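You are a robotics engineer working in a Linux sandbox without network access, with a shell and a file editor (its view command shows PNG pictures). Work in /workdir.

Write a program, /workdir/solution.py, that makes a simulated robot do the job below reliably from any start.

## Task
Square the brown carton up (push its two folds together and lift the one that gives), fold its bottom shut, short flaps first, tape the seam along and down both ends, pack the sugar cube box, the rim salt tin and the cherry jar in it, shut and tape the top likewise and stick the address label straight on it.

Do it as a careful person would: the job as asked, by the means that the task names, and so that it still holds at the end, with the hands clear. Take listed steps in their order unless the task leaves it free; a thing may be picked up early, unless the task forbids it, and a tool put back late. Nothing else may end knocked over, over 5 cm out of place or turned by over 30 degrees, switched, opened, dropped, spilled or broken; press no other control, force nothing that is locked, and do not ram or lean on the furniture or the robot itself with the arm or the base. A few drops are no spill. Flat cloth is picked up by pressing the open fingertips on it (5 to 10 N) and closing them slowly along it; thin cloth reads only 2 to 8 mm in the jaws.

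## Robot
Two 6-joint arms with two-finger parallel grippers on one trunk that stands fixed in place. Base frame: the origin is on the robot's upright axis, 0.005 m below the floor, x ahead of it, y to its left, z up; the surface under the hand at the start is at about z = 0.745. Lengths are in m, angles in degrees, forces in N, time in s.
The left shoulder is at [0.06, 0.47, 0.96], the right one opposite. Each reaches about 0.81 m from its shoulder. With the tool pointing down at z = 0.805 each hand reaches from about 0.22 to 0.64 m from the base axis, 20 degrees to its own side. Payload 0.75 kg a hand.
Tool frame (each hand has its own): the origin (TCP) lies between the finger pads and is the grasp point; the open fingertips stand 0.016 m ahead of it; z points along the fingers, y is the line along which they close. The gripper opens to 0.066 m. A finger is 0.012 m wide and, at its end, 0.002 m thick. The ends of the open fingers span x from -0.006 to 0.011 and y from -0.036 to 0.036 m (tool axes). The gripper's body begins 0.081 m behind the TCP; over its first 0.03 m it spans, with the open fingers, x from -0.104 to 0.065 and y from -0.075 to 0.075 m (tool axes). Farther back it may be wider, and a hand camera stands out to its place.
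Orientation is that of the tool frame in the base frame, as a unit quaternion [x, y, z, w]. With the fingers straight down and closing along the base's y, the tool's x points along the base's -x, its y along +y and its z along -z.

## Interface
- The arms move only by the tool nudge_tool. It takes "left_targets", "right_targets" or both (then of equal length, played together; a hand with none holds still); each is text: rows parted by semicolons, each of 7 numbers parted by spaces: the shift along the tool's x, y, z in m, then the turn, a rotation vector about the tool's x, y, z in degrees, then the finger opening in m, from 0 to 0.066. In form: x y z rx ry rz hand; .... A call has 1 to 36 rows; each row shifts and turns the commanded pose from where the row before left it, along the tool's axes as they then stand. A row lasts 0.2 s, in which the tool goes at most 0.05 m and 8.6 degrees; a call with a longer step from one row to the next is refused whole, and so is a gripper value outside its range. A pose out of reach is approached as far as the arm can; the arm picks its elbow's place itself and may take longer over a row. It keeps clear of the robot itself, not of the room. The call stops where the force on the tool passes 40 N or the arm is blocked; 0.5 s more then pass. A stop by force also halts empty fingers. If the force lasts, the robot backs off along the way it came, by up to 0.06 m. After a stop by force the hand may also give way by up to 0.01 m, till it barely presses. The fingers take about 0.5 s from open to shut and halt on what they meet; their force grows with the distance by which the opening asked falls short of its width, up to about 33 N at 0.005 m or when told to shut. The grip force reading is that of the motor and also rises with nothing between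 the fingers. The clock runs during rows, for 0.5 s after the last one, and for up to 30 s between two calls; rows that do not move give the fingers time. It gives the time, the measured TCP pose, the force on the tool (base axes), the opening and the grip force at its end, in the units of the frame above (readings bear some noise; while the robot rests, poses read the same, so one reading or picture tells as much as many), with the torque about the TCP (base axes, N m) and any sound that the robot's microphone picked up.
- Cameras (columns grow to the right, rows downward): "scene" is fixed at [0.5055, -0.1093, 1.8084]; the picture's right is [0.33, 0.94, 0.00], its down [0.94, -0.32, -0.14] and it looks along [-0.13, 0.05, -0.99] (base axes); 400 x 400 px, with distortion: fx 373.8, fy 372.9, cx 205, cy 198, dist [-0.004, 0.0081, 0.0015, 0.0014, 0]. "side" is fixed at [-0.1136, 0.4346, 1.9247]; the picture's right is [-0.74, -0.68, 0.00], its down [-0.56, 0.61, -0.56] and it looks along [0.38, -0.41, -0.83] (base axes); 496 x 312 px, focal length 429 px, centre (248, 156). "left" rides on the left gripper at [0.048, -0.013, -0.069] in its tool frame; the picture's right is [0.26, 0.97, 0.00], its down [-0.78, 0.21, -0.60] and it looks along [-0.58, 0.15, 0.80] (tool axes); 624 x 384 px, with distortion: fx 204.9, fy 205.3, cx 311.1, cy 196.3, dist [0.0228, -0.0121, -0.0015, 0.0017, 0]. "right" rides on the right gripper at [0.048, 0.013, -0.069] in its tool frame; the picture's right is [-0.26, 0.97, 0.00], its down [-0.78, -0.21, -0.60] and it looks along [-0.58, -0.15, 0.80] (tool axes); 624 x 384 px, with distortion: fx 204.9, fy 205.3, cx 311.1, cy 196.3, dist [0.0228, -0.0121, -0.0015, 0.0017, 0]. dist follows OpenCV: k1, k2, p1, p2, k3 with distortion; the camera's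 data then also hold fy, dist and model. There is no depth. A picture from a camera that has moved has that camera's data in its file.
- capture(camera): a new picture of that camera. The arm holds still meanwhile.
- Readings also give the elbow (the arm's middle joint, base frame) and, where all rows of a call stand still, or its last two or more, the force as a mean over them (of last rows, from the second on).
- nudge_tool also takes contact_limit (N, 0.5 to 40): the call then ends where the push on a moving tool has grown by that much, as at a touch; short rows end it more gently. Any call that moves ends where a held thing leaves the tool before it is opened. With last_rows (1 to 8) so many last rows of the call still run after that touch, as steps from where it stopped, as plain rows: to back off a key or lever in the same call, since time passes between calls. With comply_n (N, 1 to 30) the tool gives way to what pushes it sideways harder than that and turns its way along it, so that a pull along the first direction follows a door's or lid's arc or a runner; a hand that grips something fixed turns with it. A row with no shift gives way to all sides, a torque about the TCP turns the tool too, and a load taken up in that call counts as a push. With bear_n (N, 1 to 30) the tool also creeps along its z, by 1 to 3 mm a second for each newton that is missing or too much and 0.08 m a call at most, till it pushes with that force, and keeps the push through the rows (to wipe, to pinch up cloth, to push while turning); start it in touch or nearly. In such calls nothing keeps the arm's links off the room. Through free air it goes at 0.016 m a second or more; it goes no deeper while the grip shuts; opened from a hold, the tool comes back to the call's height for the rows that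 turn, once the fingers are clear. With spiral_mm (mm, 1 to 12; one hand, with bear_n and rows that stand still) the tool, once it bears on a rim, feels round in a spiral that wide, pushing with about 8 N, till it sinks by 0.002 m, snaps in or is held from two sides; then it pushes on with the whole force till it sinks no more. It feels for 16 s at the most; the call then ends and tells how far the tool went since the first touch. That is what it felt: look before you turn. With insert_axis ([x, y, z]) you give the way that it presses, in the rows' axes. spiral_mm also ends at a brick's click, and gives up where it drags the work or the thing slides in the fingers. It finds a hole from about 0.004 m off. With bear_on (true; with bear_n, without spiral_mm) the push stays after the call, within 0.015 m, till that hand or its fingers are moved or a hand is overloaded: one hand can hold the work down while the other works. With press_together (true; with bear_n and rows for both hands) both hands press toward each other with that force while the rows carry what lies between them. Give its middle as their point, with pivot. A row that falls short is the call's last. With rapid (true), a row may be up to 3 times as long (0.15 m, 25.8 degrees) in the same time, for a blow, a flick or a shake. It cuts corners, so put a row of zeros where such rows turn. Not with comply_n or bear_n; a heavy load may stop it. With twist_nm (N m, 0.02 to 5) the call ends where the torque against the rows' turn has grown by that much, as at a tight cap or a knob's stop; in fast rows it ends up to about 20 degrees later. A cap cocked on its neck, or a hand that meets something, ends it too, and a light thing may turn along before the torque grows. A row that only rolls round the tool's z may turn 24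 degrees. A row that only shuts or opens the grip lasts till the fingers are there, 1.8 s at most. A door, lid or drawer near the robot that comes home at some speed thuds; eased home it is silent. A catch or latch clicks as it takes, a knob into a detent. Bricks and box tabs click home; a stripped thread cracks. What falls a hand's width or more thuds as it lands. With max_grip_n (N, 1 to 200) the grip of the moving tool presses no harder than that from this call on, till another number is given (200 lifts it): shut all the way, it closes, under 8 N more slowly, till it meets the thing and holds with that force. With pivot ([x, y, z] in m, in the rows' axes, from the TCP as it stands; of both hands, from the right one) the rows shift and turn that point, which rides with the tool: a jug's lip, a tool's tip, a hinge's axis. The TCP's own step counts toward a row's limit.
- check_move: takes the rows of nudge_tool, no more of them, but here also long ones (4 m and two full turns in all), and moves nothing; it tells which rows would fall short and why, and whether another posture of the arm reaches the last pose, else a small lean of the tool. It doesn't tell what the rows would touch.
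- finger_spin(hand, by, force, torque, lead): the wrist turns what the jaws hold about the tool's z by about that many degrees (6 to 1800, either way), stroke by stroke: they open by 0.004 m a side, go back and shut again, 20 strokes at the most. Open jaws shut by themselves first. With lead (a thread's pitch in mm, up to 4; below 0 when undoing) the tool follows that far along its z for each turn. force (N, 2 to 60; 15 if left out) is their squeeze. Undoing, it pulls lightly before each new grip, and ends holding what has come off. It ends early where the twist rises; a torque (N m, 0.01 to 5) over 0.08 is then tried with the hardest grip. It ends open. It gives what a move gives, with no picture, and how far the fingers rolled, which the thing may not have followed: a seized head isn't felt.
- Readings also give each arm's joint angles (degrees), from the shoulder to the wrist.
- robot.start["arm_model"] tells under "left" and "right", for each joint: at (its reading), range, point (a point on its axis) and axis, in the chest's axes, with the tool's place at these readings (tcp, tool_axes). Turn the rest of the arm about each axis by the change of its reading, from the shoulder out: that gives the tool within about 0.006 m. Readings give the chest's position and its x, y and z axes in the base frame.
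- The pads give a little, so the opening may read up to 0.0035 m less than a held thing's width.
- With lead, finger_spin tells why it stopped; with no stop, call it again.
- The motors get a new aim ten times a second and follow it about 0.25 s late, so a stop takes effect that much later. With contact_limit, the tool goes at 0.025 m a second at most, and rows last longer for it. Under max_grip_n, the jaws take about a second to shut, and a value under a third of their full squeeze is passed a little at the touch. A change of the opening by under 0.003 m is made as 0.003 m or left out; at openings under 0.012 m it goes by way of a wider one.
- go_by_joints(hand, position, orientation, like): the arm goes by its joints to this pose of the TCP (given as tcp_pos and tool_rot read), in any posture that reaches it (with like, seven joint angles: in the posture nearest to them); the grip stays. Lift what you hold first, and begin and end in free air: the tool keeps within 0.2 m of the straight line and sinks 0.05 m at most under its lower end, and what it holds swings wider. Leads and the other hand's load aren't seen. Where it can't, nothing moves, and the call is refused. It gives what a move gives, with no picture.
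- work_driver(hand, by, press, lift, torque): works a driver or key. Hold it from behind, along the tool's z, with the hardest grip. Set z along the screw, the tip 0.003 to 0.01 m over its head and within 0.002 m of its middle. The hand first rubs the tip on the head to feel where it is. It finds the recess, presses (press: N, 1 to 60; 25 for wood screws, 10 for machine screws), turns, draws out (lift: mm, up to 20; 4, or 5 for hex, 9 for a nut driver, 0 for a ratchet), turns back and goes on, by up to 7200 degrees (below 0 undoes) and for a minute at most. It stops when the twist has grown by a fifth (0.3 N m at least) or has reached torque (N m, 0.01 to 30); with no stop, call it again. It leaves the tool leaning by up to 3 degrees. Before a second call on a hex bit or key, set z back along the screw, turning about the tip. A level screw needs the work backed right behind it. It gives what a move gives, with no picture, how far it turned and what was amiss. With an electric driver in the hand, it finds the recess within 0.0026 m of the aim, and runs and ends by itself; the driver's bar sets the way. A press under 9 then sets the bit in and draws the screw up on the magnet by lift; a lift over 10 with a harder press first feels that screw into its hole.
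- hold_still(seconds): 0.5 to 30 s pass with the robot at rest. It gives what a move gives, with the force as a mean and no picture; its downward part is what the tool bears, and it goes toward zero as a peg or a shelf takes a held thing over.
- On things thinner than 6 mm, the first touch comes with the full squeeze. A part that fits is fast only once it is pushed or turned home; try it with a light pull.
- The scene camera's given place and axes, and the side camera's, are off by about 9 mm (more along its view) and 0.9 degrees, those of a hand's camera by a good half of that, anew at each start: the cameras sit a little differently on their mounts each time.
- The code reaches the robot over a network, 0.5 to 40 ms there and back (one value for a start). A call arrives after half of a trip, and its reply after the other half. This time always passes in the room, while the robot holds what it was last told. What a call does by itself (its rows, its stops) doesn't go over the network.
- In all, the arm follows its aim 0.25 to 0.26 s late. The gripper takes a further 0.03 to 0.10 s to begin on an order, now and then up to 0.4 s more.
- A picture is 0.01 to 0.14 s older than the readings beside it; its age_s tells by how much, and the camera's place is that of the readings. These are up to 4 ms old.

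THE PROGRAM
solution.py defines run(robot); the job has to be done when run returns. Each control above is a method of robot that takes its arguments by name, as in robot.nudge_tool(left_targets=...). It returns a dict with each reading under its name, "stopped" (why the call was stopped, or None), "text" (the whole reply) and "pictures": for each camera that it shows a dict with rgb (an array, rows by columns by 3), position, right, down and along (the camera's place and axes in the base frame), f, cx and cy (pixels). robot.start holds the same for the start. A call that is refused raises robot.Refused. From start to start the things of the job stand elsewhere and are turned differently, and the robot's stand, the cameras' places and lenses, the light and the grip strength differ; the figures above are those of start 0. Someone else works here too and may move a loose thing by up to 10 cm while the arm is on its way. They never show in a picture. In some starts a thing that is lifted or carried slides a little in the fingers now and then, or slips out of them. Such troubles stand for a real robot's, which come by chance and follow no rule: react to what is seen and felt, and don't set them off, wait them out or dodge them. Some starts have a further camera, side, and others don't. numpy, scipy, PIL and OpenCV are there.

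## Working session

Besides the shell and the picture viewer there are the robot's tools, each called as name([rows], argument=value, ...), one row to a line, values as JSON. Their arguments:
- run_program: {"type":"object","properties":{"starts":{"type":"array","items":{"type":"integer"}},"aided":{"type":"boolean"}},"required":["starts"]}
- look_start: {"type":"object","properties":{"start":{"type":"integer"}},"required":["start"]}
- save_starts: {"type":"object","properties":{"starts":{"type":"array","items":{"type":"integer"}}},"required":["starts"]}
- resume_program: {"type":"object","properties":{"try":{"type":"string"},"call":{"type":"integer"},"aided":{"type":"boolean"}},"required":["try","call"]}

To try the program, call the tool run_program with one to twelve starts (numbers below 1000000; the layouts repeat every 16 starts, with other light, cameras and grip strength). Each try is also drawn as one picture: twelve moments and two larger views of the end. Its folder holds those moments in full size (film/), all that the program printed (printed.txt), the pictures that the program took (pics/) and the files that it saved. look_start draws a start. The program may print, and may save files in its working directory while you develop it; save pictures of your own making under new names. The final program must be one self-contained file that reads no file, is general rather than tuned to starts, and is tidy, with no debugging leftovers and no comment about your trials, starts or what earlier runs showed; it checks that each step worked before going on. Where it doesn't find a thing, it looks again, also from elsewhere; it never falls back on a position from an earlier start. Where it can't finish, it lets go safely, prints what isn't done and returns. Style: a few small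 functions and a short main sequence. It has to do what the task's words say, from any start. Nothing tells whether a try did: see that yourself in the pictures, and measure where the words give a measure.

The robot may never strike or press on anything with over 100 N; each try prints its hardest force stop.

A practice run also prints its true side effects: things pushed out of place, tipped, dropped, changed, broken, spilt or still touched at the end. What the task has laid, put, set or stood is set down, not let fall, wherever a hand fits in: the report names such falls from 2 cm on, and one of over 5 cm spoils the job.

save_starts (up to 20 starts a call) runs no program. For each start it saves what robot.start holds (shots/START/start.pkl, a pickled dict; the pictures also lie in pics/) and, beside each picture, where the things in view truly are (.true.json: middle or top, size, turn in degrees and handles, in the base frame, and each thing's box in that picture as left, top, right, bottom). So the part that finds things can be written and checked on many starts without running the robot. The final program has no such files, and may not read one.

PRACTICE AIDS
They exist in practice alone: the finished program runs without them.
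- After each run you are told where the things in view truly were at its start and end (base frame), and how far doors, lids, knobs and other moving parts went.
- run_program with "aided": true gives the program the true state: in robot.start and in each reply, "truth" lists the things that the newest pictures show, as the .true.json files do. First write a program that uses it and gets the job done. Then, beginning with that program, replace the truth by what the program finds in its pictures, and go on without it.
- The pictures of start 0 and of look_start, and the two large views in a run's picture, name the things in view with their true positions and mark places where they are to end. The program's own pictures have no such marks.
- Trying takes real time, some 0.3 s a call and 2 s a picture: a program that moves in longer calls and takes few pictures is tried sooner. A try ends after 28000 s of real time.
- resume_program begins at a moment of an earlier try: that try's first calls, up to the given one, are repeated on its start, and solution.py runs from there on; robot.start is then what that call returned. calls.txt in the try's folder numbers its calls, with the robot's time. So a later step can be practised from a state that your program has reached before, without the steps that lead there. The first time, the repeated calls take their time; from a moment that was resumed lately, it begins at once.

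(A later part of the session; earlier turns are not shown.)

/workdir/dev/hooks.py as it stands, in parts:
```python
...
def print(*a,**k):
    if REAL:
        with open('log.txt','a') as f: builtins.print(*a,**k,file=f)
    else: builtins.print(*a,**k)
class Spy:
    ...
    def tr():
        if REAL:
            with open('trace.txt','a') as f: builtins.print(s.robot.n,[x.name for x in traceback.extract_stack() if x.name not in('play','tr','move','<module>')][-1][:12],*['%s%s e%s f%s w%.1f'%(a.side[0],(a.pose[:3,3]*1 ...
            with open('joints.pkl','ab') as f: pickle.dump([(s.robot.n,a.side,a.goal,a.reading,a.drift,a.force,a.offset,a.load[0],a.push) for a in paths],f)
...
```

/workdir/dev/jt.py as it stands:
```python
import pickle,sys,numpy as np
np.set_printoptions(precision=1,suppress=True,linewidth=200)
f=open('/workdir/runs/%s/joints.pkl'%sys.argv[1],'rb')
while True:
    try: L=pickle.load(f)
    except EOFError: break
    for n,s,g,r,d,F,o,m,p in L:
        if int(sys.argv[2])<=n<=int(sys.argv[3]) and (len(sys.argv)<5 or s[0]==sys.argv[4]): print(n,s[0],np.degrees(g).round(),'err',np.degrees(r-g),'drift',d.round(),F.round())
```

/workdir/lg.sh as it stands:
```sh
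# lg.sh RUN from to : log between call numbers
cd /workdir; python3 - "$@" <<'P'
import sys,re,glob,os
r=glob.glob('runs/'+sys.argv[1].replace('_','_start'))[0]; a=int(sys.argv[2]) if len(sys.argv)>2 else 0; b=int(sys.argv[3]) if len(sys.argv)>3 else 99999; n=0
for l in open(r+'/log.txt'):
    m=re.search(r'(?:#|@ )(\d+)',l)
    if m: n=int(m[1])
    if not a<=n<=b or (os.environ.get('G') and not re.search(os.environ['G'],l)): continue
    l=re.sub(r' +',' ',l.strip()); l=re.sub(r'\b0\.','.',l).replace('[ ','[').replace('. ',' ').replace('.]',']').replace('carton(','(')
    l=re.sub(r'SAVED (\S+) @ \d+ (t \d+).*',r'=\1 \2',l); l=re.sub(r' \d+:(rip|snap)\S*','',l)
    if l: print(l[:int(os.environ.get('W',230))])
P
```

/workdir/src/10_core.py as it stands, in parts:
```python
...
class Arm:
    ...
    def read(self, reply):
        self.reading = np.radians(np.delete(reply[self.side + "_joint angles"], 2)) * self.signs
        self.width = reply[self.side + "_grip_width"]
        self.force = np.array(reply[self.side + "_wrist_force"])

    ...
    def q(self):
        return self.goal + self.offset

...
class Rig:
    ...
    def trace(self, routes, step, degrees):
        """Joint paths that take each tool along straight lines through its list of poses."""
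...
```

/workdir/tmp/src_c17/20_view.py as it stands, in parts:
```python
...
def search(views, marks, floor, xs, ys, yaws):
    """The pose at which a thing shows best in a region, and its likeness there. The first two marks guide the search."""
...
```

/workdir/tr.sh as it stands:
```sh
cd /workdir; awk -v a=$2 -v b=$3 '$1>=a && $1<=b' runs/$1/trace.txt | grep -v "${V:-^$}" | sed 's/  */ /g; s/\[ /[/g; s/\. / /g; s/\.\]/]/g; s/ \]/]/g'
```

```bash
cd /workdir && W=200 sh lg.sh 135_256 714 726; sh tr.sh 135_start256 720 727; W=200 sh lg.sh 135_264 503 515;  sh tr.sh 135_start264 510 517; W=200 G='plan|spot' sh lg.sh 135_253 438 456; sh tr.sh 135_start253 451 468
```

```text
#714 LOC (.381 -.204 -83) moved (-.000 .001 -0) skew 1 hits [206] err [5 -1 1] yaw -.7 roll -180 tilt -.0 th 92 fl 89 89 ? 90 | 0 0 0 1
=pack_one714 t 1294
?move_good 0s no; ?move_good 0s [jar(.393 .085 0) (.390 -.286 -113) 1 30 53 .23] room 12; plan move_good 0s room 12 [jar(.393 .085 0) (.390 -.286 -113) 1 30 53 .23]
spot jar .82 (.388 .084 0) [-7 3]
#725 nudge_tool stopped in row 9 (right hand): the held thing left the tool; the commanded pose is now the measured one
FAILED something has slipped out of the fingers ['pack_one', 'pack', 'perform', 'h', 'move_good', 'move', 'move', 'play', 'play', 'require']
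722 reach_good l[587 470 1172] e[-5.1 0.3 12] f[-2 -1 0] w63.6 r[387 87 791] e[0.2 4.3 7.9] f[-9 -20 5] w64.2
723 settle l[587 470 1172] e[-5.1 0.3 12] f[-2 0 0] w63.6 r[386 80 783] e[-0.5 1.5 0.3] f[10 24 -9] w64.2
724 jaws l[587 470 1172] e[-5.1 0.3 12] f[-2 -1 0] w63.6 r[386 79 783] e[-0.7 0.4 -0.4] f[8 21 -4] w48.0
727 move_good r[387 86 872] e[0 0 0] f[-4 -10 -3] w36.3
#503 LOC (.404 -.154 -76) moved (-.001 .000 -0) skew 2 hits [222] err [- - -4] yaw .1 roll -180 tilt -.0 th 92 fl 89 89 90 90 | 0 0 0 1
=pack_one503 t 913
?move_good 0s [jar(.331 .169 0) (.424 -.233 -136) 1 60 53 .23] room 12; plan move_good 0s room 12 [jar(.331 .169 0) (.424 -.233 -136) 1 60 53 .23]
spot jar .81 (.332 .165 0) [-1 -4]
#515 nudge_tool stopped in row 7 (right hand): the held thing left the tool; the commanded pose is now the measured one heard: thud
FAILED something has slipped out of the fingers ['pack_one', 'pack', 'perform', 'h', 'move_good', 'move', 'move', 'play', 'play', 'require']
511 reach_good l[557 471 1171] e[-1.7 1.3 10.7] f[-8 0 -9] w66.1 r[334 168 774] e[2.9 3.7 0.5] f[-10 -26 5] w64.0
512 settle l[557 471 1171] e[-1.7 1.3 10.7] f[-8 -1 -10] w66.1 r[330 161 767] e[2.1 1.4 -6.8] f[11 28 -9] w64.0
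513 jaws l[557 471 1171] e[-1.7 1.3 10.7] f[-8 -1 -10] w66.1 r[330 161 765] e[1.4 1.4 -7.9] f[10 28 -3] w47.3
514 move_good l[557 471 1171] e[-1.7 1.3 10.7] f[-8 -1 -10] w66.1 r[333 167 851] e[1.6 3.1 -7] f[1 3 -10] w47.3
517 move_good r[328 153 919] e[-0 -0.2 0.3] f[-5 -14 -4] w36.0
plan move_good 0s room 10 [box(.270 .120 -90) (.386 -.152 -91) 1 180 76 .23]
spot box .88 (.272 .126 -90) [2 1] -0
452 reach_good l[455 471 1166] e[-1.8 0.7 6.3] f[-4 1 -7] w59.9 r[276 129 771] e[4.1 3.7 1.3] f[-12 -30 3] w65.9
453 settle l[455 471 1167] e[-1.6 0.7 7] f[-3 0 -6] w59.9 r[271 123 766] e[3.9 1.6 -4.2] f[15 35 -6] w65.9
454 jaws l[455 471 1167] e[-1.6 0.7 7] f[-3 0 -6] w59.9 r[271 122 766] e[3.2 0.6 -4.3] f[-4 -9 -1] w49.1
455 move_good l[455 471 1167] e[-1.6 0.7 7] f[-3 1 -7] w59.9 r[276 129 859] e[4.8 3.4 3.5] f[-6 -13 -9] w49.1
468 move_good r[269 118 881] e[-0.3 -0.6 -0.2] f[-11 -23 -6] w49.1
```

```bash
cd /workdir && cat > dev/gs.py <<'E'
import re,glob,sys,numpy as np
rows=[]
for r in sorted(glob.glob('/workdir/runs/1[1-9]*_start*')):
    try: log=open(r+'/log.txt').read(); tr=open(r+'/trace.txt').read().split('\n')
    except: continue
    if int(r.split('/')[-1][:3])<int(sys.argv[1]): continue
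    plans=[]; cur=None
    for l in log.split('\n'):
        m=re.search(r'plan (?:move_good|remove) .*?\[(move_good |drag_good |shove_gun )?(\w+)\((\S+) (\S+) (\S+)\) \(.*?\) (\d) (\d+) (\d+)',l)
        if m: cur=m if m[1] in (None,'move_good ') else None
        s=re.search(r'spot (\w+) \S+ \((\S+) (\S+) (\S+)\) \[ *(\S+) +(\S+)\]',l)
        if s and cur and s[1]==cur[2]:
            plans.append((cur[2],int(cur[6]),int(cur[7])+float(s[4]),int(cur[8]),np.array([float(s[2])*1e3-float(s[5]),float(s[3])*1e3-float(s[6])]))); cur=None
    P=lambda l,a:(lambda m:m and (np.array(m[1].split(),float),float(m[2])))(re.search(a+r'\[([^\]]*)\] e\[.*?\] f\[.*?\] w(\S+)',l))
    for i,l in enumerate(tr):
        if ' jaws ' in l and ' settle ' in tr[i-1] and 'reach_good' in tr[i-2]:
            best=min(((np.linalg.norm(P(l,'lr'[p[1]])[0][:2]-p[4]),j) for j,p in enumerate(plans) if P(l,'lr'[p[1]])),default=None)
            if not best or best[0]>30: continue
            n,side,yaw,dip,true=plans.pop(best[1]); a='lr'[side]; p,w=P(l,a); d=p[:2]-true; h=np.array([np.cos(np.radians(yaw)),np.sin(np.radians(yaw))])
            ws=[]; j=i+1
            while ' move_good ' in tr[j]: ws.append(P(tr[j],a)); j+=1
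            lost=next((q[2]-p[2] for q,v in ws if v<w-5),None)
            rows.append((r.split('/')[-1].replace('start',''),l.split()[0],n,a,dip,d@h,w,lost,ws[-1][1]-w if ws else 0))
print(len(rows),'grasps')
for x in rows:
    if x[7] is not None or (x[2]=='jar' and x[4]==53 and x[5]<-4) or x[8]<-.6: print('%s #%s %s %s dip %d along %.0f w %.1f lost %s dw %.1f'%x)
for n in('box','tin','jar'):
    for dip in sorted({x[4] for x in rows if x[2]==n}):
        s=[x for x in rows if x[2]==n and x[4]==dip]; print(n,dip,len(s),'lost',sum(x[7] is not None for x in s),'along %.0f+-%.0f'%(np.mean([x[5] for x in s]),np.std([x[5] for x in s])),end='; ')
E
python3 dev/gs.py 110
```

```text
186 grasps
117_216 #485 jar r dip 53 along -5 w 47.8 lost None dw 0.0
117_217 #493 jar r dip 53 along -7 w 47.0 lost None dw 0.0
117_218 #486 jar r dip 53 along -12 w 47.5 lost None dw 0.0
120_224 #520 jar r dip 53 along -6 w 48.2 lost None dw 0.0
120_229 #457 tin r dip 115 along 7 w 53.2 lost 86.0 dw -13.7
120_230 #550 jar r dip 53 along -9 w 45.9 lost None dw 0.0
120_231 #575 jar r dip 53 along -8 w 47.6 lost None dw 0.0
120_232 #484 jar r dip 53 along -6 w 36.3 lost None dw 0.0
120_232 #544 jar r dip 53 along -5 w 47.4 lost None dw 0.0
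120_239 #748 jar r dip 53 along -6 w 46.5 lost None dw 0.0
135_246 #561 tin l dip 90 along -1 w 53.1 lost 61.0 dw -13.4
135_246 #639 jar r dip 53 along -7 w 46.1 lost None dw 0.0
135_255 #487 jar r dip 53 along -6 w 47.7 lost None dw 0.0
135_256 #724 jar r dip 53 along -9 w 48.0 lost 89.0 dw -11.7
135_263 #501 box l dip 75 along 5 w 49.1 lost 86.0 dw -11.7
135_263 #640 jar r dip 53 along -5 w 46.3 lost None dw 0.0
135_264 #513 jar r dip 53 along -8 w 47.3 lost 154.0 dw -11.3
box 62 4 lost 0 along -3+-3; box 75 5 lost 1 along -4+-4; box 76 38 lost 0 along -3+-3; box 90 20 lost 0 along -3+-4; tin 53 24 lost 0 along -1+-3; tin 62 6 lost 0 along 1+-3; tin 75 4 lost 0 along -3+-3; tin 90 17 lost 1 along -1+-3; tin 115 9 lost 1 along 2+-3; jar 53 33 lost 2 along -4+-3; jar 62 4 lost 0 along -3+-6; jar 75 6 lost 0 along -3+-3; jar 90 15 lost 0 along -1+-4; jar 115 1 lost 0 along 2+-0; 
```

```bash
cd /workdir && sh tr.sh 135_start254 288 331 | sed -E 's/ l\[[^w]*w[0-9.]+//'; python3 dev/jt.py 135_start254 325 331 r | head -8; ls runs/135_start254/pics | grep png | sed -n '95,135p' | tr '\n' ' '
```

```text
288 jaws r[369 -556 772] e[-0.3 -0.4 -3.7] f[-6 4 2] w21.9
289 take_gun r[369 -553 862] e[0.3 0.9 -3] f[1 0 -14] w21.8
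293 rise r[356 -546 1157] e[-1.6 2.4 -2.5] f[4 4 -10] w21.8
295 swing r[549 -334 1183] e[1.5 0.5 -0.9] f[-21 -4 -18] w21.7
296 descend r[549 -334 1183] e[1.5 0.5 -0.9] f[-21 -2 -19] w21.7
300 run_tape r[563 -362 1048] e[-0.4 -0.7 -4.2] f[26 -3 0] w21.7
302 bear r[563 -362 1048] e[-0.4 -0.7 -4.2] f[26 -2 0] w21.7
303 bear r[564 -362 1048] e[-0.1 -0.8 -4.2] f[26 -2 0] w21.7
305 run_tape r[424 -225 1150] e[0.7 -1.4 11.3] f[12 5 10] w21.7
307 bear r[424 -225 1150] e[0.7 -1.4 11.3] f[11 6 10] w21.7
308 bear r[423 -224 1150] e[0.1 -0.5 11.4] f[11 6 9] w21.7
309 run_tape r[423 -224 1150] e[-0.2 0 11.4] f[11 6 10] w21.7
311 bear r[423 -224 1150] e[-0.2 0 11.4] f[10 6 9] w21.7
312 bear r[423 -224 1149] e[-0.4 -0.1 10.7] f[10 6 10] w21.7
315 run_tape r[165 24 1003] e[-6.5 1.6 1.9] f[-4 7 2] w22.8
318 run_tape r[195 -2 1064] e[-1.7 -0.3 -0.2] f[0 -17 -11] w22.4
320 run_tape r[416 -216 1200] e[0.3 1.1 -0.7] f[-12 -8 -17] w22.4
322 bear
323 bear
324 run_tape
326 rise r[416 -216 1200] e[0.3 1.1 -0.7] f[-11 -8 -17] w22.4
327 swing r[353 -546 1170] e[-1.1 1 -2.1] f[10 -7 2] w21.7
330 descend r[363 -552 983] e[0.3 -0.4 0.8] f[0 0 -3] w0.0
326 r [ 39.  -3.  73.  -7.  75. -14.] err [-0.  -0.1  0.4  0.2 -0.6 -0.2] drift [-1.  1. -1.  1. -0. -1.] [-11.  -8. -17.]
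327 r [-26. -48. 147. 118.  23.  23.] err [-0.1 -0.2  0.5 -0.1  0.4 -0.2] drift [-1. -1.  1.  1. -1.  1.] [10. -7.  2.]
330 r [-26. -30. 158. 120.  23.  22.] err [ 0.   0.   0.   0.6  0.1 -0.1] drift [0. 0. 0. 0. 0. 0.] [-0.  0. -3.]
473_left.png 481_side.png 493_right.png 504_side.png 512_left.png 513_right.png 514_scene.png 521_left.png 531_side.png 543_right.png 553_side.png 561_left.png 562_right.png 563_scene.png 578_side.png 580_side.png 582_side.png 591_left.png 592_right.png 593_scene.png 600_right.png 602_side.png 617_right.png 618_left.png 619_scene.png 626_right.png 632_right.png 633_scene.png 634_side.png 649_right.png 650_left.png 651_scene.png 658_right.png 668_side.png 676_left.png 677_right.png 678_scene.png 694_side.png 696_side.png 698_side.png 706_left.png 
```

```bash
cd /workdir; wc -l src/*; cat src/10_core.py
```

```text
  428 src/10_core.py
  170 src/20_view.py
  107 src/22_things.py
   60 src/25_eyes.py
  182 src/28_cell.py
  105 src/30_plan.py
  252 src/40_carton.py
  188 src/45_flaps.py
  120 src/50_tape.py
  161 src/60_pack.py
   57 src/70_label.py
   40 src/90_main.py
 1870 total
"""Erects a flat carton, tapes its bottom, packs three goods, tapes its top and labels it."""
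import contextlib
import copy
import itertools
from functools import cached_property

import cv2
import numpy as np
from numpy.lib.stride_tricks import sliding_window_view
from scipy.optimize import least_squares
from scipy.spatial.transform import Rotation

X, Y, Z = np.eye(3)
OPEN = 0.066
CLEAR = 1.16


class Failed(Exception):
    """A step did not work."""


class Cramped(Failed):
    """A motion was not begun, for lack of room."""


def require(condition, complaint):
    if not condition:
        raise Failed(complaint)


# ---------------------------------------------------------------- geometry

def unit(v):
    return np.asarray(v, float) / np.linalg.norm(v)


def shift(x=0.0, y=0.0, z=0.0):
    pose = np.eye(4)
    pose[:3, 3] = x, y, z
    return pose


def turn(axis, degrees, about=(0.0, 0.0, 0.0)):
    pose = np.eye(4)
    pose[:3, :3] = cv2.Rodrigues(unit(axis) * np.radians(degrees))[0]
    pose[:3, 3] = about - pose[:3, :3] @ about
    return pose


def twist(six):
    """The pose given by a shift and a rotation vector."""
    pose = shift(*six[:3])
    pose[:3, :3] = cv2.Rodrigues(np.array(six[3:], float))[0]
    return pose


def place(x, y, z, yaw):
    return shift(x, y, z) @ turn(Z, yaw)


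def inverse(pose):
    return np.linalg.inv(pose)


def apply(pose, points):
    return np.asarray(points, float) @ pose[:3, :3].T + pose[:3, 3]


def rotvec(pose):
    return Rotation.from_matrix(pose[:3, :3]).as_rotvec()


def yaw_of(pose):
    return np.degrees(np.arctan2(pose[1, 0], pose[0, 0]))


def roll_of(pose):
    return np.degrees(np.arctan2(pose[2, 1], pose[2, 2]))


def heading(yaw, dip=0.0):
    """Unit vector with this bearing that points so many degrees below level."""
    yaw, dip = np.radians([yaw, dip])
    return np.array([np.cos(yaw) * np.cos(dip), np.sin(yaw) * np.cos(dip), -np.sin(dip)])


def tool(point, yaw, dip, roll=0.0):
    """Tool pose whose fingers point along heading(yaw, dip); at roll 0 they close level."""
    return shift(*point) @ turn(Z, yaw) @ turn(Y, 90 + dip) @ turn(Z, roll)


def tips(point, yaw, dip, roll=0.0):
    """As tool, but the point is where the fingertips end."""
    return tool(point, yaw, dip, roll) @ shift(z=-0.016)


def between(a, b, share):
    pose = a @ twist(np.r_[0, 0, 0, rotvec(inverse(a) @ b) * share])
    pose[:3, 3] = a[:3, 3] + share * (b[:3, 3] - a[:3, 3])
    return pose


def alike(pose, other):
    """A level pose, turned half round if that brings it nearer to another."""
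    return pose @ turn(Z, 180 * (pose[:3, 0] @ other[:3, 0] < 0))


def apart(a, b):
    """Distance and angle between two poses."""
    step = inverse(a) @ b
    return np.linalg.norm(step[:3, 3]), np.degrees(np.linalg.norm(rotvec(step)))


def divide(starts, routes, step, degrees):
    """Cuts routes of equal length into the same number of short straight steps."""
    fine = [[] for _ in routes]
    for goals in zip(*routes):
        count = 1 + int(max(max(np.divide(apart(a, b), (step, degrees))) for a, b in zip(starts, goals)))
        for poses, a, b in zip(fine, starts, goals):
            poses += [between(a, b, (i + 1) / count) for i in range(count)]
        starts = goals
    return fine


def grid(*axes):
    return np.stack(np.meshgrid(*axes, indexing="ij"), -1).reshape(-1, len(axes))


def around(pose, xs, ys, yaws=(0,)):
    """Poses shifted and turned from a pose in all these ways, the nearest first."""
    changes = sorted(grid(xs, ys, yaws), key=lambda change: np.linalg.norm(change * (1, 1, 0.003)))
    return [shift(x, y) @ turn(Z, yaw, pose[:3, 3]) @ pose for x, y, yaw in changes]


def span(reach, pitch):
    return np.arange(-reach, reach + pitch / 2, pitch)


# ---------------------------------------------------------------- arms

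UPPER_ARM, FOREARM, HAND = np.array([0.05955, 0.0, 0.3]), 0.3, 0.1997
JOINT_LOW = np.radians([-170, -98, 12, -171, -101, -171])
JOINT_HIGH = np.radians([170, 69.5, 161, 171, 122, 171])
PUSHING_ELBOW = np.radians(52)
FRICTION = np.radians([0.17, 1.12, 0.55, 0.2, 0.25, 0.2])
SAG = np.radians([0, 0.2, 0.125, 0.8, 0.45, 0])
STIFFNESS = np.array([160.0, 230.0, 400.0, 72.0, 110.0, 20.0])
FINGER_BALLS = np.array([(side * x, radius, z, radius) for side in (-1, 1) for x, z, radius in
                         ((0.005, 0.014, 0.002), (0.007, -0.004, 0.005), (0.01, -0.024, 0.009), (0.017, -0.054, 0.014))])
HAND_BALLS = [(x, y, -0.09, 0.015) for x in (-0.01, 0.01) for y in (-0.06, -0.03, 0.03, 0.06)] + [
    (0.054, -0.013, -0.084, 0.015), (0.054, 0.013, -0.084, 0.015), (-0.085, 0, -0.117, 0.03),
    (-0.005, 0, -0.125, 0.033), (-0.005, 0, -0.165, 0.033), (0, 0, -0.2, 0.035)]
NO_LOAD = 0.0, np.zeros((1, 4))


def spin(axis, angle):
    c, s = np.cos(angle), np.sin(angle)
    return np.array([[[1, 0, 0], [0, c, -s], [0, s, c]],
                     [[c, 0, s], [0, 1, 0], [-s, 0, c]],
                     [[c, -s, 0], [s, c, 0], [0, 0, 1]]][axis])


class Arm:
    """Kinematics and servo model of one arm. Joint angles are true ones: reading plus offset.

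    Its load is a mass and balls (x, y, z, radius) in the tool's frame, the first at the centre of gravity."""

    def __init__(self, side, start):
        self.side = side
        self.signs = np.array([-1, 1, 1, -1, 1, -1]) if side == "left" else np.ones(6)
        self.shoulder = np.add(start["chest position"], start["arm_model"][side]["point"][1])
        self.offset = np.zeros(6)
        self.load, self.held, self.taken = NO_LOAD, None, None
        self.grip = OPEN
        self.read(start)
        self.restart()

    def read(self, reply):
        self.reading = np.radians(np.delete(reply[self.side + "_joint angles"], 2)) * self.signs
        self.width = reply[self.side + "_grip_width"]
        self.force = np.array(reply[self.side + "_wrist_force"])

    def restart(self):
        self.sent, self.goal = self.fk(self.reading), self.reading.copy()
        self.drift, self.push = np.zeros(6), np.zeros(3)

    @property
    def q(self):
        return self.goal + self.offset

    @property
    def aim(self):
        return self.fk(self.q)

    @property
    def pose(self):
        return self.fk(self.reading + self.offset)

    @property
    def lag(self):
        return (self.aim - self.pose)[:3, 3]

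    @property
    def lost_load(self):
        return self.load is not NO_LOAD and self.width < self.grip + 0.005

    def chain(self, q):
        """Tool pose, a point on each joint's axis, and the axes."""
        waist = spin(2, q[0])
        elbow = self.shoulder + waist @ spin(1, q[1]) @ UPPER_ARM
        fore = waist @ spin(1, q[1] + q[2] - np.pi / 2)
        wrist = elbow + FOREARM * fore[:, 0]
        hand = fore @ spin(0, q[3]) @ spin(1, q[4])
        pose = shift(*(wrist + HAND * hand[:, 0]))
        pose[:3, :3] = hand @ spin(0, q[5]) @ spin(1, np.pi / 2)
        points = np.array([self.shoulder, self.shoulder, elbow, wrist, wrist, wrist])
        return pose, points, np.array([Z, waist[:, 1], waist[:, 1], fore[:, 0], hand[:, 1], hand[:, 0]])

    def fk(self, q):
        return self.chain(q)[0]

    def balls(self, q):
        """Balls that fill the forearm, the hand and its load."""
        pose, points, _ = self.chain(q)
        finger = FINGER_BALLS + (0, self.grip / 2, 0, 0)
        balls = np.vstack([finger, finger * (1, -1, 1, 1), HAND_BALLS, self.load[1]])
        forearm = np.linspace(points[3], points[2], 8)[1:5]
        return np.r_[np.c_[apply(pose, balls[:, :3]), balls[:, 3]], np.c_[forearm, [0.028] * 4]]

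    def leeway(self, path):
        """About how far the hand could stray from a path before a joint reached its end or the wrist came straight."""
        q = np.array(path) - self.offset
        bend = np.min(q[:, 4] * np.sign(q[0, 4])) - 0.06
        return min(0.2 * np.min([q - JOINT_LOW, JOINT_HIGH - q]), 0.2 * bend,
                   1 - np.cos((q[:, 2].min() - JOINT_LOW[2]) / 2))

    def postures(self, pose):
        """The joint angles that give a pose, with the wrist bent either way."""
        wrist = pose[:3, 3] - HAND * pose[:3, 2] - self.shoulder
        out, span, upper = np.hypot(*wrist[:2]), np.linalg.norm(wrist), np.linalg.norm(UPPER_ARM)
        if not 0.1 < span < upper + FOREARM:
            return []
        lean = np.arctan2(out, wrist[2]) - np.arccos((upper ** 2 + span ** 2 - FOREARM ** 2) / (2 * upper * span))
        a, b = np.arctan2(wrist[1], wrist[0]), lean - np.arctan2(UPPER_ARM[0], UPPER_ARM[2])
        c = (np.arctan2(out - upper * np.sin(lean), wrist[2] - upper * np.cos(lean)) - b) % (2 * np.pi)
        m = (spin(2, a) @ spin(1, b + c - np.pi / 2)).T @ pose[:3, :3] @ spin(1, -np.pi / 2)
        both = np.array([[a, b, c, np.arctan2(s * m[1, 0], -s * m[2, 0]), s * np.arccos(np.clip(m[0, 0], -1, 1)),
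                          np.arctan2(s * m[0, 1], s * m[0, 2])] for s in (1, -1)])
        return [q for q in both if np.all((q - self.offset > JOINT_LOW) & (q - self.offset < JOINT_HIGH))]

    def ik(self, pose, near=None):
        """The posture for a pose that continues from `near`; None if there is none."""
        near = self.q if near is None else near
        return next((q for q in self.postures(pose) if abs(q[3] - near[3]) < np.pi / 2 and abs(q[5] - near[5]) < 2), None)

    def follows(self, q, route):
        """Whether the arm can go along the whole route from posture q."""
        for pose in divide([self.fk(q)], [route], 0.05, 12)[0]:
            q = self.ik(pose, q)
            if q is None:
                return False
        return True

    def entry(self, route):
        """The nearest posture from which the whole route can be followed."""
        for q in sorted(self.postures(route[0]), key=lambda q: np.abs(q - self.q).sum()):
            if self.follows(q, route):
                return q
        raise Failed("the %s arm does not reach" % self.side)

    def climb(self, q, height):
        """Postures that take the hand from q straight up to a height, with the wrist held stiff."""
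        path = [q]
        for _ in range(25):
            pose, points, axes = self.chain(path[-1])
            rise = min(height - min(pose[2, 3], points[3, 2]), 0.035)
            if rise < 0.005:
                break
            rates = np.cross(axes[:3], pose[:3, 3] - points[:3])
            change = np.linalg.solve(rates @ rates.T + 0.001 * np.eye(3), rates @ Z * rise)
            path.append(np.clip(path[-1] + np.r_[change, 0, 0, 0], JOINT_LOW + self.offset, JOINT_HIGH + self.offset))
        return path

    def order(self, q):
        """The pose to command so that the joints come to rest at q despite friction and weight."""
        pose, points, axes = self.chain(q)
        elbow, wrist = points[2], points[3]
        links = [(0.79, 0.25 * self.shoulder + 0.75 * elbow, 2), (0.73, 0.38 * elbow + 0.62 * wrist, 3),
                 (0.67, apply(pose, [-0.01, 0, -0.114]), 6)]

        def torque(mass, centre, joints=6):
            return 9.81 * mass * np.sum(np.cross(points - centre, Z) * axes, 1) * (np.arange(6) < joints)

        self.drift = np.clip(self.drift + (q - self.q) / np.radians(0.1), -1, 1)
        self.goal = q - self.offset
        strain = torque(self.load[0], apply(pose, self.load[1][0, :3])) - np.cross(axes, pose[:3, 3] - points) @ self.push
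        sag = SAG * sum(torque(*link) for link in links) + strain / STIFFNESS
        return self.fk(np.minimum(self.goal + self.drift * FRICTION - sag, JOINT_HIGH + 0.007))

    def rows(self, order, count):
        """Rows of nudge_tool that take the commanded pose to `order`."""
        start, rows = self.sent, []
        for i in range(count):
            step = inverse(self.sent) @ between(start, order, (i + 1) / count)
            rows.append(" ".join("%.6f" % v for v in (*step[:3, 3], *np.degrees(rotvec(step)), self.grip)))
            self.sent = self.sent @ step
        return rows


class Rig:
    """Both arms, moved in true base coordinates."""

    def __init__(self, robot):
        self.robot = robot
        self.arms = self.left, self.right = Arm("left", robot.start), Arm("right", robot.start)

    def note(self, reply):
        for arm in self.arms:
            arm.read(reply)
        return reply

    def wait(self):
        self.note(self.robot.hold_still(seconds=0.5))

    def send(self, paths, gently=False, **options):
        """Has the robot run joint paths together, gently in slow, short bursts. False if it stops short."""
        rows, burst = {arm: [] for arm in paths}, 3 if gently else 36
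        for i in range(max(map(len, paths.values()))):
            goals = {arm: path[min(i, len(path) - 1)] for arm, path in paths.items()}
            swing = max(np.abs(q - arm.q).max() for arm, q in goals.items()) / np.radians(10)
            orders = {arm: arm.order(q) for arm, q in goals.items()}
            count = 1 + int(max(swing, *(max(np.divide(apart(arm.sent, orders[arm]), (0.049, 8.5))) for arm in paths)))
            for arm in paths:
                rows[arm] += arm.rows(orders[arm], count * (1 + gently))
        for i in range(0, max(map(len, rows.values())), burst):
            targets = {arm.side + "_targets": ";".join(rows[arm][i:i + burst]) for arm in paths}
            reply = self.note(self.robot.nudge_tool(**targets, **options))
            if reply["stopped"] or "out of reach" in reply["text"]:
                return False
        return True

    def play(self, paths, **options):
        """Runs joint paths together. After a stop, which mere friction can cause, it goes on gently while it gets on."""
        headways = []
        while not self.send(paths, bool(headways), **options):
            paths = {arm: paths.get(arm, [arm.q]) for arm in self.arms}
            for arm in self.arms:
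                self.resync(arm)
            require(not any(arm.lost_load for arm in paths), "something has slipped out of the fingers")
            headways.append(max(np.argmin(np.abs(np.subtract(path, arm.q)).sum(1)) for arm, path in paths.items()))
            require(np.sum(np.less(headways, 2)) < 4, "a move was cut short")
            paths = {arm: path[min(headways[-1], len(path) - 1):] for arm, path in paths.items()}

    def jump(self, arm, q):
        """Lets the robot find its own way to a posture. False if it finds none."""
        before = arm.goal, arm.drift
        pose = arm.order(q)
        try:
            self.note(self.robot.go_by_joints(hand=arm.side, position=pose[:3, 3].tolist(),
                                              orientation=Rotation.from_matrix(pose[:3, :3]).as_quat().tolist(),
                                              like=np.insert(np.degrees(arm.goal) * arm.signs, 2, 0).tolist()))
        except self.robot.Refused:
            arm.goal, arm.drift = before
            return False
        arm.sent = pose
        return True

    def resync(self, arm):
        """Makes the commanded pose known, where the arm now stands."""
        push = arm.push
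        arm.restart()
        self.jump(arm, arm.q)
        if push.any():
            arm.push = push
            self.send({arm: [arm.q]})

    def trace(self, routes, step, degrees):
        """Joint paths that take each tool along straight lines through its list of poses."""
        paths = {arm: [arm.q] for arm in routes}
        for arm, poses in zip(routes, divide([arm.aim for arm in routes], list(routes.values()), step, degrees)):
            for pose in poses:
                paths[arm].append(arm.ik(pose, paths[arm][-1]))
                if paths[arm][-1] is None:
                    raise Failed("the %s arm does not reach" % arm.side)
        return {arm: path[1:] + path[-1:] for arm, path in paths.items()}

    def move(self, routes, step=0.01, degrees=5.0):
        self.play(self.trace(routes, step, degrees))

    def swing(self, goals, degrees=6.0):
        """Takes each arm to its joint angles by turning all joints evenly."""
        count = 1 + int(max(np.abs(q - arm.q).max() for arm, q in goals.items()) / np.radians(degrees))
        self.play({arm: [*np.linspace(arm.q, q, count + 1)[1:], q] for arm, q in goals.items()})

    def rise(self, *arms, height=CLEAR):
        self.play({arm: arm.climb(arm.q, height) for arm in arms})

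    def park(self, arm):
        """Takes a hand out of the other's way."""
        self.rise(arm)
        self.swing({arm: arm.q * (0, 1, 1, 1, 1, 1)})

    def enter(self, routes, height=CLEAR):
        """Brings each hand to the first pose of its route, in a posture that suits all of it."""
        self.descend({arm: arm.entry(route) for arm, route in routes.items()}, height)

    def descend(self, goals, height=CLEAR):
        """Takes each arm to its joint angles from above."""
        self.rise(*goals, height=height)
        descents = {arm: arm.climb(q, height)[::-1] for arm, q in goals.items()}
        for arm, path in descents.items():
            if path[0][4] * arm.q[4] > 0.05 or not self.jump(arm, path[0]):
                self.swing({arm: path[0]})
        self.play(descents)

    def settle(self, arm):
        """Makes up for what a hand has come to rest beside its aim."""
        require(arm.lag[2] > -0.015, "the fingers have landed on something")
        self.move({arm: [shift(*arm.lag[:2]) @ arm.aim]})

    def jaws(self, arm, width, force=200):
        arm.grip = width
        self.play({arm: [arm.q] * 3}, max_grip_n=force)

    def bear(self, arm, newtons):
        """Has a hand press down where it stands, until told otherwise."""
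        for arm.push in np.linspace(arm.push, -newtons * Z, 3)[1:]:
            self.move({arm: [arm.aim]})
```

```bash
cd /workdir; cat src/20_view.py src/22_things.py
```

```text
# ---------------------------------------------------------------- cameras

class Camera:
    """A camera, its seat (on the tool, or in the room if it has no arm) and the tone in which it shows card."""

    def __init__(self, name, start, arm=None):
        data = start["pictures"][name]
        self.name, self.arm, self.card = name, arm, None
        self.focal = np.array([data["f"], data.get("fy", data["f"])])
        self.centre = np.array([data["cx"], data["cy"]]) - 0.5
        self.dist = np.array(data.get("dist", np.zeros(5)), float)
        self.seat = shift(*data["position"])
        self.seat[:3, :3] = Rotation.from_matrix(np.column_stack([data["right"], data["down"], data["along"]])).as_matrix()
        if arm:
            self.seat = inverse(arm.pose) @ self.seat

    def look(self, robot):
        return View(self, robot.capture(camera=self.name)["pictures"][self.name]["rgb"])


class View:
    """One picture, as logarithms of its colours, and the place it was taken from."""

    def __init__(self, camera, rgb):
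        self.camera = camera
        self.tone = np.log(cv2.GaussianBlur(rgb.astype(np.float32), (0, 0), 0.8) + 6)
        self.reading = camera.arm and camera.arm.reading
        self.settle()

    def settle(self):
        """Places the view by what is now known about its camera and arm."""
        arm = self.camera.arm
        self.pose = arm.fk(self.reading + arm.offset) @ self.camera.seat if arm else self.camera.seat

    @cached_property
    def figure(self):
        """How much each pixel looks like what is sought: card, unless set otherwise. The robot counts as unknown."""
        relative = self.tone - self.camera.card
        card = np.clip(1 + (relative[..., 0] - relative[..., 2]) / 0.36, -0.1, 1.1)
        dark = ((relative[..., 0] < -0.55) & (card < 0.45)).astype(np.uint8)
        card[cv2.dilate(cv2.erode(dark, np.ones((5, 5))), np.ones((9, 9))) > 0] = np.nan
        return card

    def project(self, points):
        x, y, z = np.moveaxis((points - self.pose[:3, 3]) @ self.pose[:3, :3], -1, 0)
        x, y = np.where(z > 0.01, (x, y), 9) / np.maximum(z, 0.01)
        k1, k2, p1, p2, k3 = self.camera.dist
        r = np.minimum(x * x + y * y, 4)
        gain = 1 + r * (k1 + r * (k2 + r * k3)) + 2 * np.clip(p1 * y + p2 * x, -0.1, 0.1)
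        return np.stack([x * gain + p2 * r, y * gain + p1 * r], -1) * self.camera.focal + self.camera.centre


def sample(image, pixels):
    """The image's values at any array of pixels; not a number outside it."""
    flat = np.clip(pixels, -9, 9999).astype(np.float32).reshape(-1, pixels.shape[-2], 2)
    values = cv2.remap(image, flat, None, cv2.INTER_LINEAR, borderValue=(np.nan,) * 4)
    return values.reshape(pixels.shape[:-1] + image.shape[2:])


def outline(view, corners):
    """Points along the silhouette of a convex body, as mixes of its corners, with their outward normals."""
    rays = corners - view.pose[:3, 3]
    ahead = unit(np.sum(rays / np.linalg.norm(rays, axis=1)[:, None], 0))
    across = np.linalg.svd([ahead])[2][1:]
    ring = cv2.convexHull((rays @ across.T / np.maximum(rays @ ahead, 1e-3)[:, None]).astype(np.float32),
                          returnPoints=False)[:, 0]
    single, mixes, steps = np.eye(len(corners)), [], []
    lengths = np.linalg.norm(corners[ring] - corners[np.roll(ring, 1)], axis=1)
    for a, b, count in zip(ring, np.roll(ring, 1), lengths // min(0.012, 0.9 * lengths.max())):
        for share in np.linspace(0.05, 0.95, int(count)):
            mixes.append(single[a] + share * (single[b] - single[a]))
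            steps.append(0.001 * unit(corners[b] - corners[a]))
    points = np.array(mixes) @ corners
    pixels = view.project(points)
    normals = (view.project(points + steps) - pixels)[:, ::-1] * (1, -1)
    outward = pixels - view.project(0.99 * points + 0.01 * corners.mean(0))
    normals *= (np.sign(np.sum(normals * outward, 1)) / (np.linalg.norm(normals, axis=1) + 1e-9))[:, None]
    return np.array(mixes), pixels, normals


def figure_edges(view, corners, reach):
    """Where the figure ends in a picture, within `reach` pixels of the body's expected silhouette."""
    mixes, pixels, normals = outline(view, corners)
    steps = np.arange(-reach - 3, reach + 3.1, 0.5)
    profiles = sample(view.figure, pixels[:, None] + normals[:, None] * steps[:, None])
    falls = np.nan_to_num(sliding_window_view(profiles, 13, axis=1) @ np.sign(np.arange(6, -7, -1)) / 6)
    best = np.argmax(falls - 0.15 * np.abs(steps[6:-6]) / max(reach, 10), 1)
    seen = falls.max(1) > 0.5
    return mixes[seen], (pixels + normals * steps[6:-6][best, None])[seen], normals[seen]


def fit_edges(views, body, spread, reaches, further=list):
    """Fits the numbers that `body` turns into corners to the figure's edges. Gives them, and how many edge points agree."""
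    guess = np.zeros(len(spread))
    for reach in reaches:
        found = [figure_edges(view, body(guess * spread), reach) for view in views]

        def misses(trial):
            corners = body(trial * spread)
            return [np.sum((view.project(mixes @ corners) - pixels) * normals, 1)
                    for view, (mixes, pixels, normals) in zip(views, found)]

        def costs(trial):
            miss = np.hstack(misses(trial)) / max(0.7, reach / 6)
            return np.r_[np.sign(miss) * np.sqrt(np.log1p(miss ** 2)), trial, further()]

        guess = least_squares(costs, guess, max_nfev=8).x
    return guess * spread, np.sum(np.abs(np.hstack(misses(guess))) < 2)


# ---------------------------------------------------------------- finding things by their looks

WARM, RED, GREEN, YELLOW, BRIGHT = np.array([[1, 0, -1], [1, -1, 0], [-1, 1, 0], [0, 1, -1], [0, 1, 0]], np.float32)
ROUND = [np.nan]


def ring(radius, z, x=0.0, y=0.0, count=16):
    angles = np.arange(count) * 2 * np.pi / count
    return np.c_[x + radius * np.cos(angles), y + radius * np.sin(angles), np.full(count, z)]


def arc(radius, z, degrees):
    return np.array([radius * heading(yaw) + z * Z for yaw in np.linspace(-degrees, degrees, 9)])


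def line(x0, x1, y, z, count=8):
    return np.linspace((x0, y, z), (x1, y, z), count)


def border(x0, x1, y0, y1, z, gap):
    """Points just inside the sides of a level rectangle, and points just outside them."""
    xs, ys = np.linspace(x0, x1, 7)[1:-1], np.linspace(y0, y1, 7)[1:-1]
    return [np.r_[grid(xs, (y0 - out, y1 + out), [z]), grid((x0 - out, x1 + out), ys, [z])] for out in (-gap, gap)]


def likeness(views, marks, spots, floor):
    """How well the best views show a thing at each spot (x, y, yaw), from 0 to 1.

    A mark is two rows of points on the thing, the colour in which the first should exceed the second
    (None: any), and by how much. The marks of a round thing turn to face each view."""
    scores = np.ones((len(views), len(spots)))
    for score, view in zip(scores, views):
        facing = np.arctan2(view.pose[1, 3] - spots[:, 1:2], view.pose[0, 3] - spots[:, :1])
        yaws = np.where(np.isnan(spots[:, 2:]), facing, np.radians(spots[:, 2:]))
        alive, cos, sin = np.arange(len(spots)), np.cos(yaws), np.sin(yaws)
        for inner, outer, colour, contrast in marks:
            x, y, z = np.r_[inner, outer].T
            for i in np.array_split(alive, 1 + len(alive) // 2000) if len(alive) else []:
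                points = [spots[i, :1] + cos[i] * x - sin[i] * y, spots[i, 1:2] + sin[i] * x + cos[i] * y,
                          floor + z + 0 * cos[i]]
                tones = sample(view.tone, view.project(np.stack(points, -1)))
                step = np.nan_to_num(tones[:, :len(inner)] - tones[:, len(inner):])
                step = np.abs(step).max(-1) if colour is None else step @ colour
                score[i] *= np.tanh(np.maximum(1.25 * step / contrast - 0.25, 0)).mean(1)
            alive = np.flatnonzero(score)
    return np.sort(scores ** (1 / len(marks)), 0)[-3:].mean(0)


def search(views, marks, floor, xs, ys, yaws):
    """The pose at which a thing shows best in a region, and its likeness there. The first two marks guide the search."""
    spots = grid(xs, ys, yaws)
    scores = likeness(views, marks[:2], spots, floor)
    around = grid(*[(axis[1] - axis[0]) * np.array([-1, 0, 1]) if len(axis) > 1 else [0] for axis in (xs, ys, yaws)])
    for keep, scale in ((400, 0.33), (40, 0.33), (20, 0.2), (10, 0.12), (5, 0.07), (3, 0.04)):
        spots = (spots[np.argsort(scores)[-keep:], None] + scale * around).reshape(-1, 3)
        scores = likeness(views, marks, spots, floor)
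    x, y, yaw = spots[np.argmax(scores)]
    return place(x, y, floor, np.nan_to_num(yaw)), scores.max()


# ---------------------------------------------------------------- the things of the job

LONG, WIDE, SHUT, UNFOLDED = 0.124, 0.089, 0.0585, 0.142
FLAT = np.array([(side * x, y, z) for side in (-1, 1) for x, y, z in (
    (0.141, 0.118, 0), (0.141, 0.118, 0.004), (0.137, 0.118, 0.007), (0.141, -0.052, 0.012),
    (0.141, -0.288, 0.013), (0.137, -0.288, 0.007), (0.141, -0.119, 0))])


class Thing:
    """Something on the table: its looks, the boxes that hold it, and its level pose once that is known."""

    def __init__(self, name, marks, boxes, pitch, yaws=ROUND):
        self.name, self.marks, self.boxes, self.pitch, self.yaws = name, marks, np.array(boxes), pitch, np.array(yaws)
        self.pose, self.round = None, yaws is ROUND

    @cached_property
    def points(self):
        return np.vstack([grid(*(np.linspace(low, high, 2 + int((high - low) / 0.05)) for low, high in box.T))
                          for box in self.boxes])

    def at(self, pose):
        """The same thing, imagined elsewhere."""
        other = copy.copy(self)
        other.pose = pose
        return other

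    def grown(self):
        return Thing(self.name, None, self.boxes + [[-0.008], [0.008]], None).at(self.pose)

    def spot(self, views, near, reach, yaw=None):
        """Whether the thing is found within some reach of a point of the table, and near a yaw if one is given."""
        steps, yaws = span(reach, self.pitch), self.yaws if yaw is None or self.round else yaw + span(20, 10)
        pose, score = search(views, self.marks, near[2], near[0] + steps, near[1] + steps, yaws)
        if score > 0.3:
            self.pose = pose
        return score > 0.3


class Carton(Thing):
    """The squared carton. In its own frame x runs along the seams and z toward the flaps that are next to shut;
    its ends lie `below` and `above` its middle, and it is rolled about x."""

    def __init__(self, pose, roll, below, above):
        self.roll, self.ends, self.skew = roll, (below, above), 0.0
        own = np.r_[grid((-LONG, LONG), (-0.084, 0.084), (0.004 - below, above - 0.004)),
                    grid((-0.119, 0.119), (-WIDE, WIDE), (-below, above))]
        self.stance = shift(z=-apply(turn(X, roll), own)[:, 2].min()) @ turn(X, roll)
        self.corners, self.shear = apply(self.stance, own), np.outer(own[:, 1], X)
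        super().__init__("carton", None, [[self.corners.min(0), self.corners.max(0)]], None)
        self.pose = pose

    @property
    def frame(self):
        return self.pose @ self.stance


def known_things():
    rows = {0.225: (-0.14, -0.043, 0.055, 0.153), 0.135: (-0.143, -0.045, 0.055), 0.062: (-0.085, 0.103)}
    drawings = [(u, v, 0) for v, row in rows.items() for u in row]
    board = shift(-0.0965) @ turn(Y, -62) @ turn(Z, -90)
    text, seam = line(-0.027, 0.027, 0.0085, 0.034), line(-0.04, 0.04, -0.011, 0.034)
    handle = line(-0.145, -0.04, -0.019, 0.045)
    things = {
        "flat": Thing("flat carton", [(*border(-0.142, 0.142, -0.29, 0.12, 0, gap), WARM, 0.25) for gap in (0.045, 0.02)],
                      [[(-0.142, -0.29, 0), (0.142, 0.12, 0.013)]], 0.02, range(-48, 49, 8)),
        "sugar": Thing("sugar cube box",
                       [(text, text + 0.011 * Y, RED, 0.12), (text, text - 0.011 * Y, RED, 0.12),
                        (seam + 0.007 * Y, seam, BRIGHT, 0.15), (seam - 0.008 * Y, seam, BRIGHT, 0.15),
                        (seam + 0.031 * Y, seam + 0.049 * Y, None, 0.12),
                        (*border(-0.045, 0.045, -0.025, 0.025, 0.034, 0.003), None, 0.15)],
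                       [[(-0.045, -0.025, 0), (0.045, 0.025, 0.034)]], 0.007, range(0, 360, 15)),
        "tin": Thing("rim salt tin",
                     [(arc(0.027, 0.017, 50), arc(0.045, 0, 80), GREEN, 0.25),
                      (arc(0.027, 0.017, 50), arc(0.005, 0.034, 50), GREEN, 0.25),
                      (arc(0.0265, 0.026, 65), arc(0.023, 0.034, 70), GREEN, 0.2),
                      (arc(0.026, 0.009, 65), arc(0.03, 0.001, 75), GREEN, 0.2),
                      (ring(0.024, 0.034), ring(0.029, 0.034), None, 0.2)],
                     [[(-0.027, -0.027, 0), (0.027, 0.027, 0.034)]], 0.008),
        "jar": Thing("cherry jar",
                     [(ring(0.008, 0.06), ring(0.042, 0.06), YELLOW, 0.5),
                      (ring(0.016, 0.06), ring(0.034, 0.055), YELLOW, 0.5),
                      (ring(0.0205, 0.06), ring(0.0275, 0.056), YELLOW, 0.5)],
                     [[(-0.025, -0.025, 0), (0.025, 0.025, 0.06)]], 0.008),
        "feeder": Thing("label feeder",
                        [(grid([-0.005, 0.02, 0.04], [-0.027, 0.027], [0.075]),
                          grid([-0.005, 0.02, 0.04], [-0.049, 0.049], [0.075]), BRIGHT, 0.8),
                         (grid([0.04], [-0.027, 0, 0.027], [0.075]), grid([0.071], [-0.045, 0, 0.045], [0.075]),
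                          BRIGHT, 0.8),
                         (*border(-0.057, 0.057, -0.038, 0.038, 0.075, 0.003), BRIGHT, 0.7)],
                        [[(-0.033, -0.06, 0), (0.085, 0.06, 0.075)], [(-0.057, -0.038, 0.07), (0, 0.038, 0.075)]], 0.01,
                        range(-90, 91, 10)),
        "gun": Thing("tape gun",
                     [(ring(0.018, 0.054, 0.036, 0.008), ring(0.075, 0.054, 0.036, 0.008), RED, 0.35),
                      (np.r_[handle, handle], np.r_[handle - 0.035 * Y, handle + 0.035 * Y], RED, 0.35),
                      (ring(0.033, 0.054, 0.036, 0.008), ring(0.042, 0.054, 0.036, 0.008), RED - YELLOW, 0.5),
                      (np.r_[handle - 0.007 * Y, handle + 0.007 * Y],
                       np.r_[handle - 0.015 * Y, handle + 0.015 * Y], None, 0.4)],
                     [[(-0.154, -0.03, 0), (-0.02, -0.008, 0.045)], [(-0.022, -0.047, 0), (0.088, 0.063, 0.058)],
                      [(0.07, -0.063, 0), (0.154, 0.01, 0.058)]], 0.015, range(-90, 91, 8)),
        "leaflet": Thing("leaflet", [(apply(board, drawings), apply(board @ shift(*off), drawings), WARM, 0.3)
                                     for off in ((-0.045, 0.04), (0.045, -0.045), (0.05, 0.03), (-0.05, -0.035))],
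                         [[(-0.0965 + 0.0235 * i, -0.21, 0), (0.0965, 0.21, 0.0442 * (i + 1))] for i in range(6)], 0.02,
                         range(-40, 41, 8))}
    things["flat"].corners, things["flat"].shear = FLAT, 0 * FLAT
    return things
```

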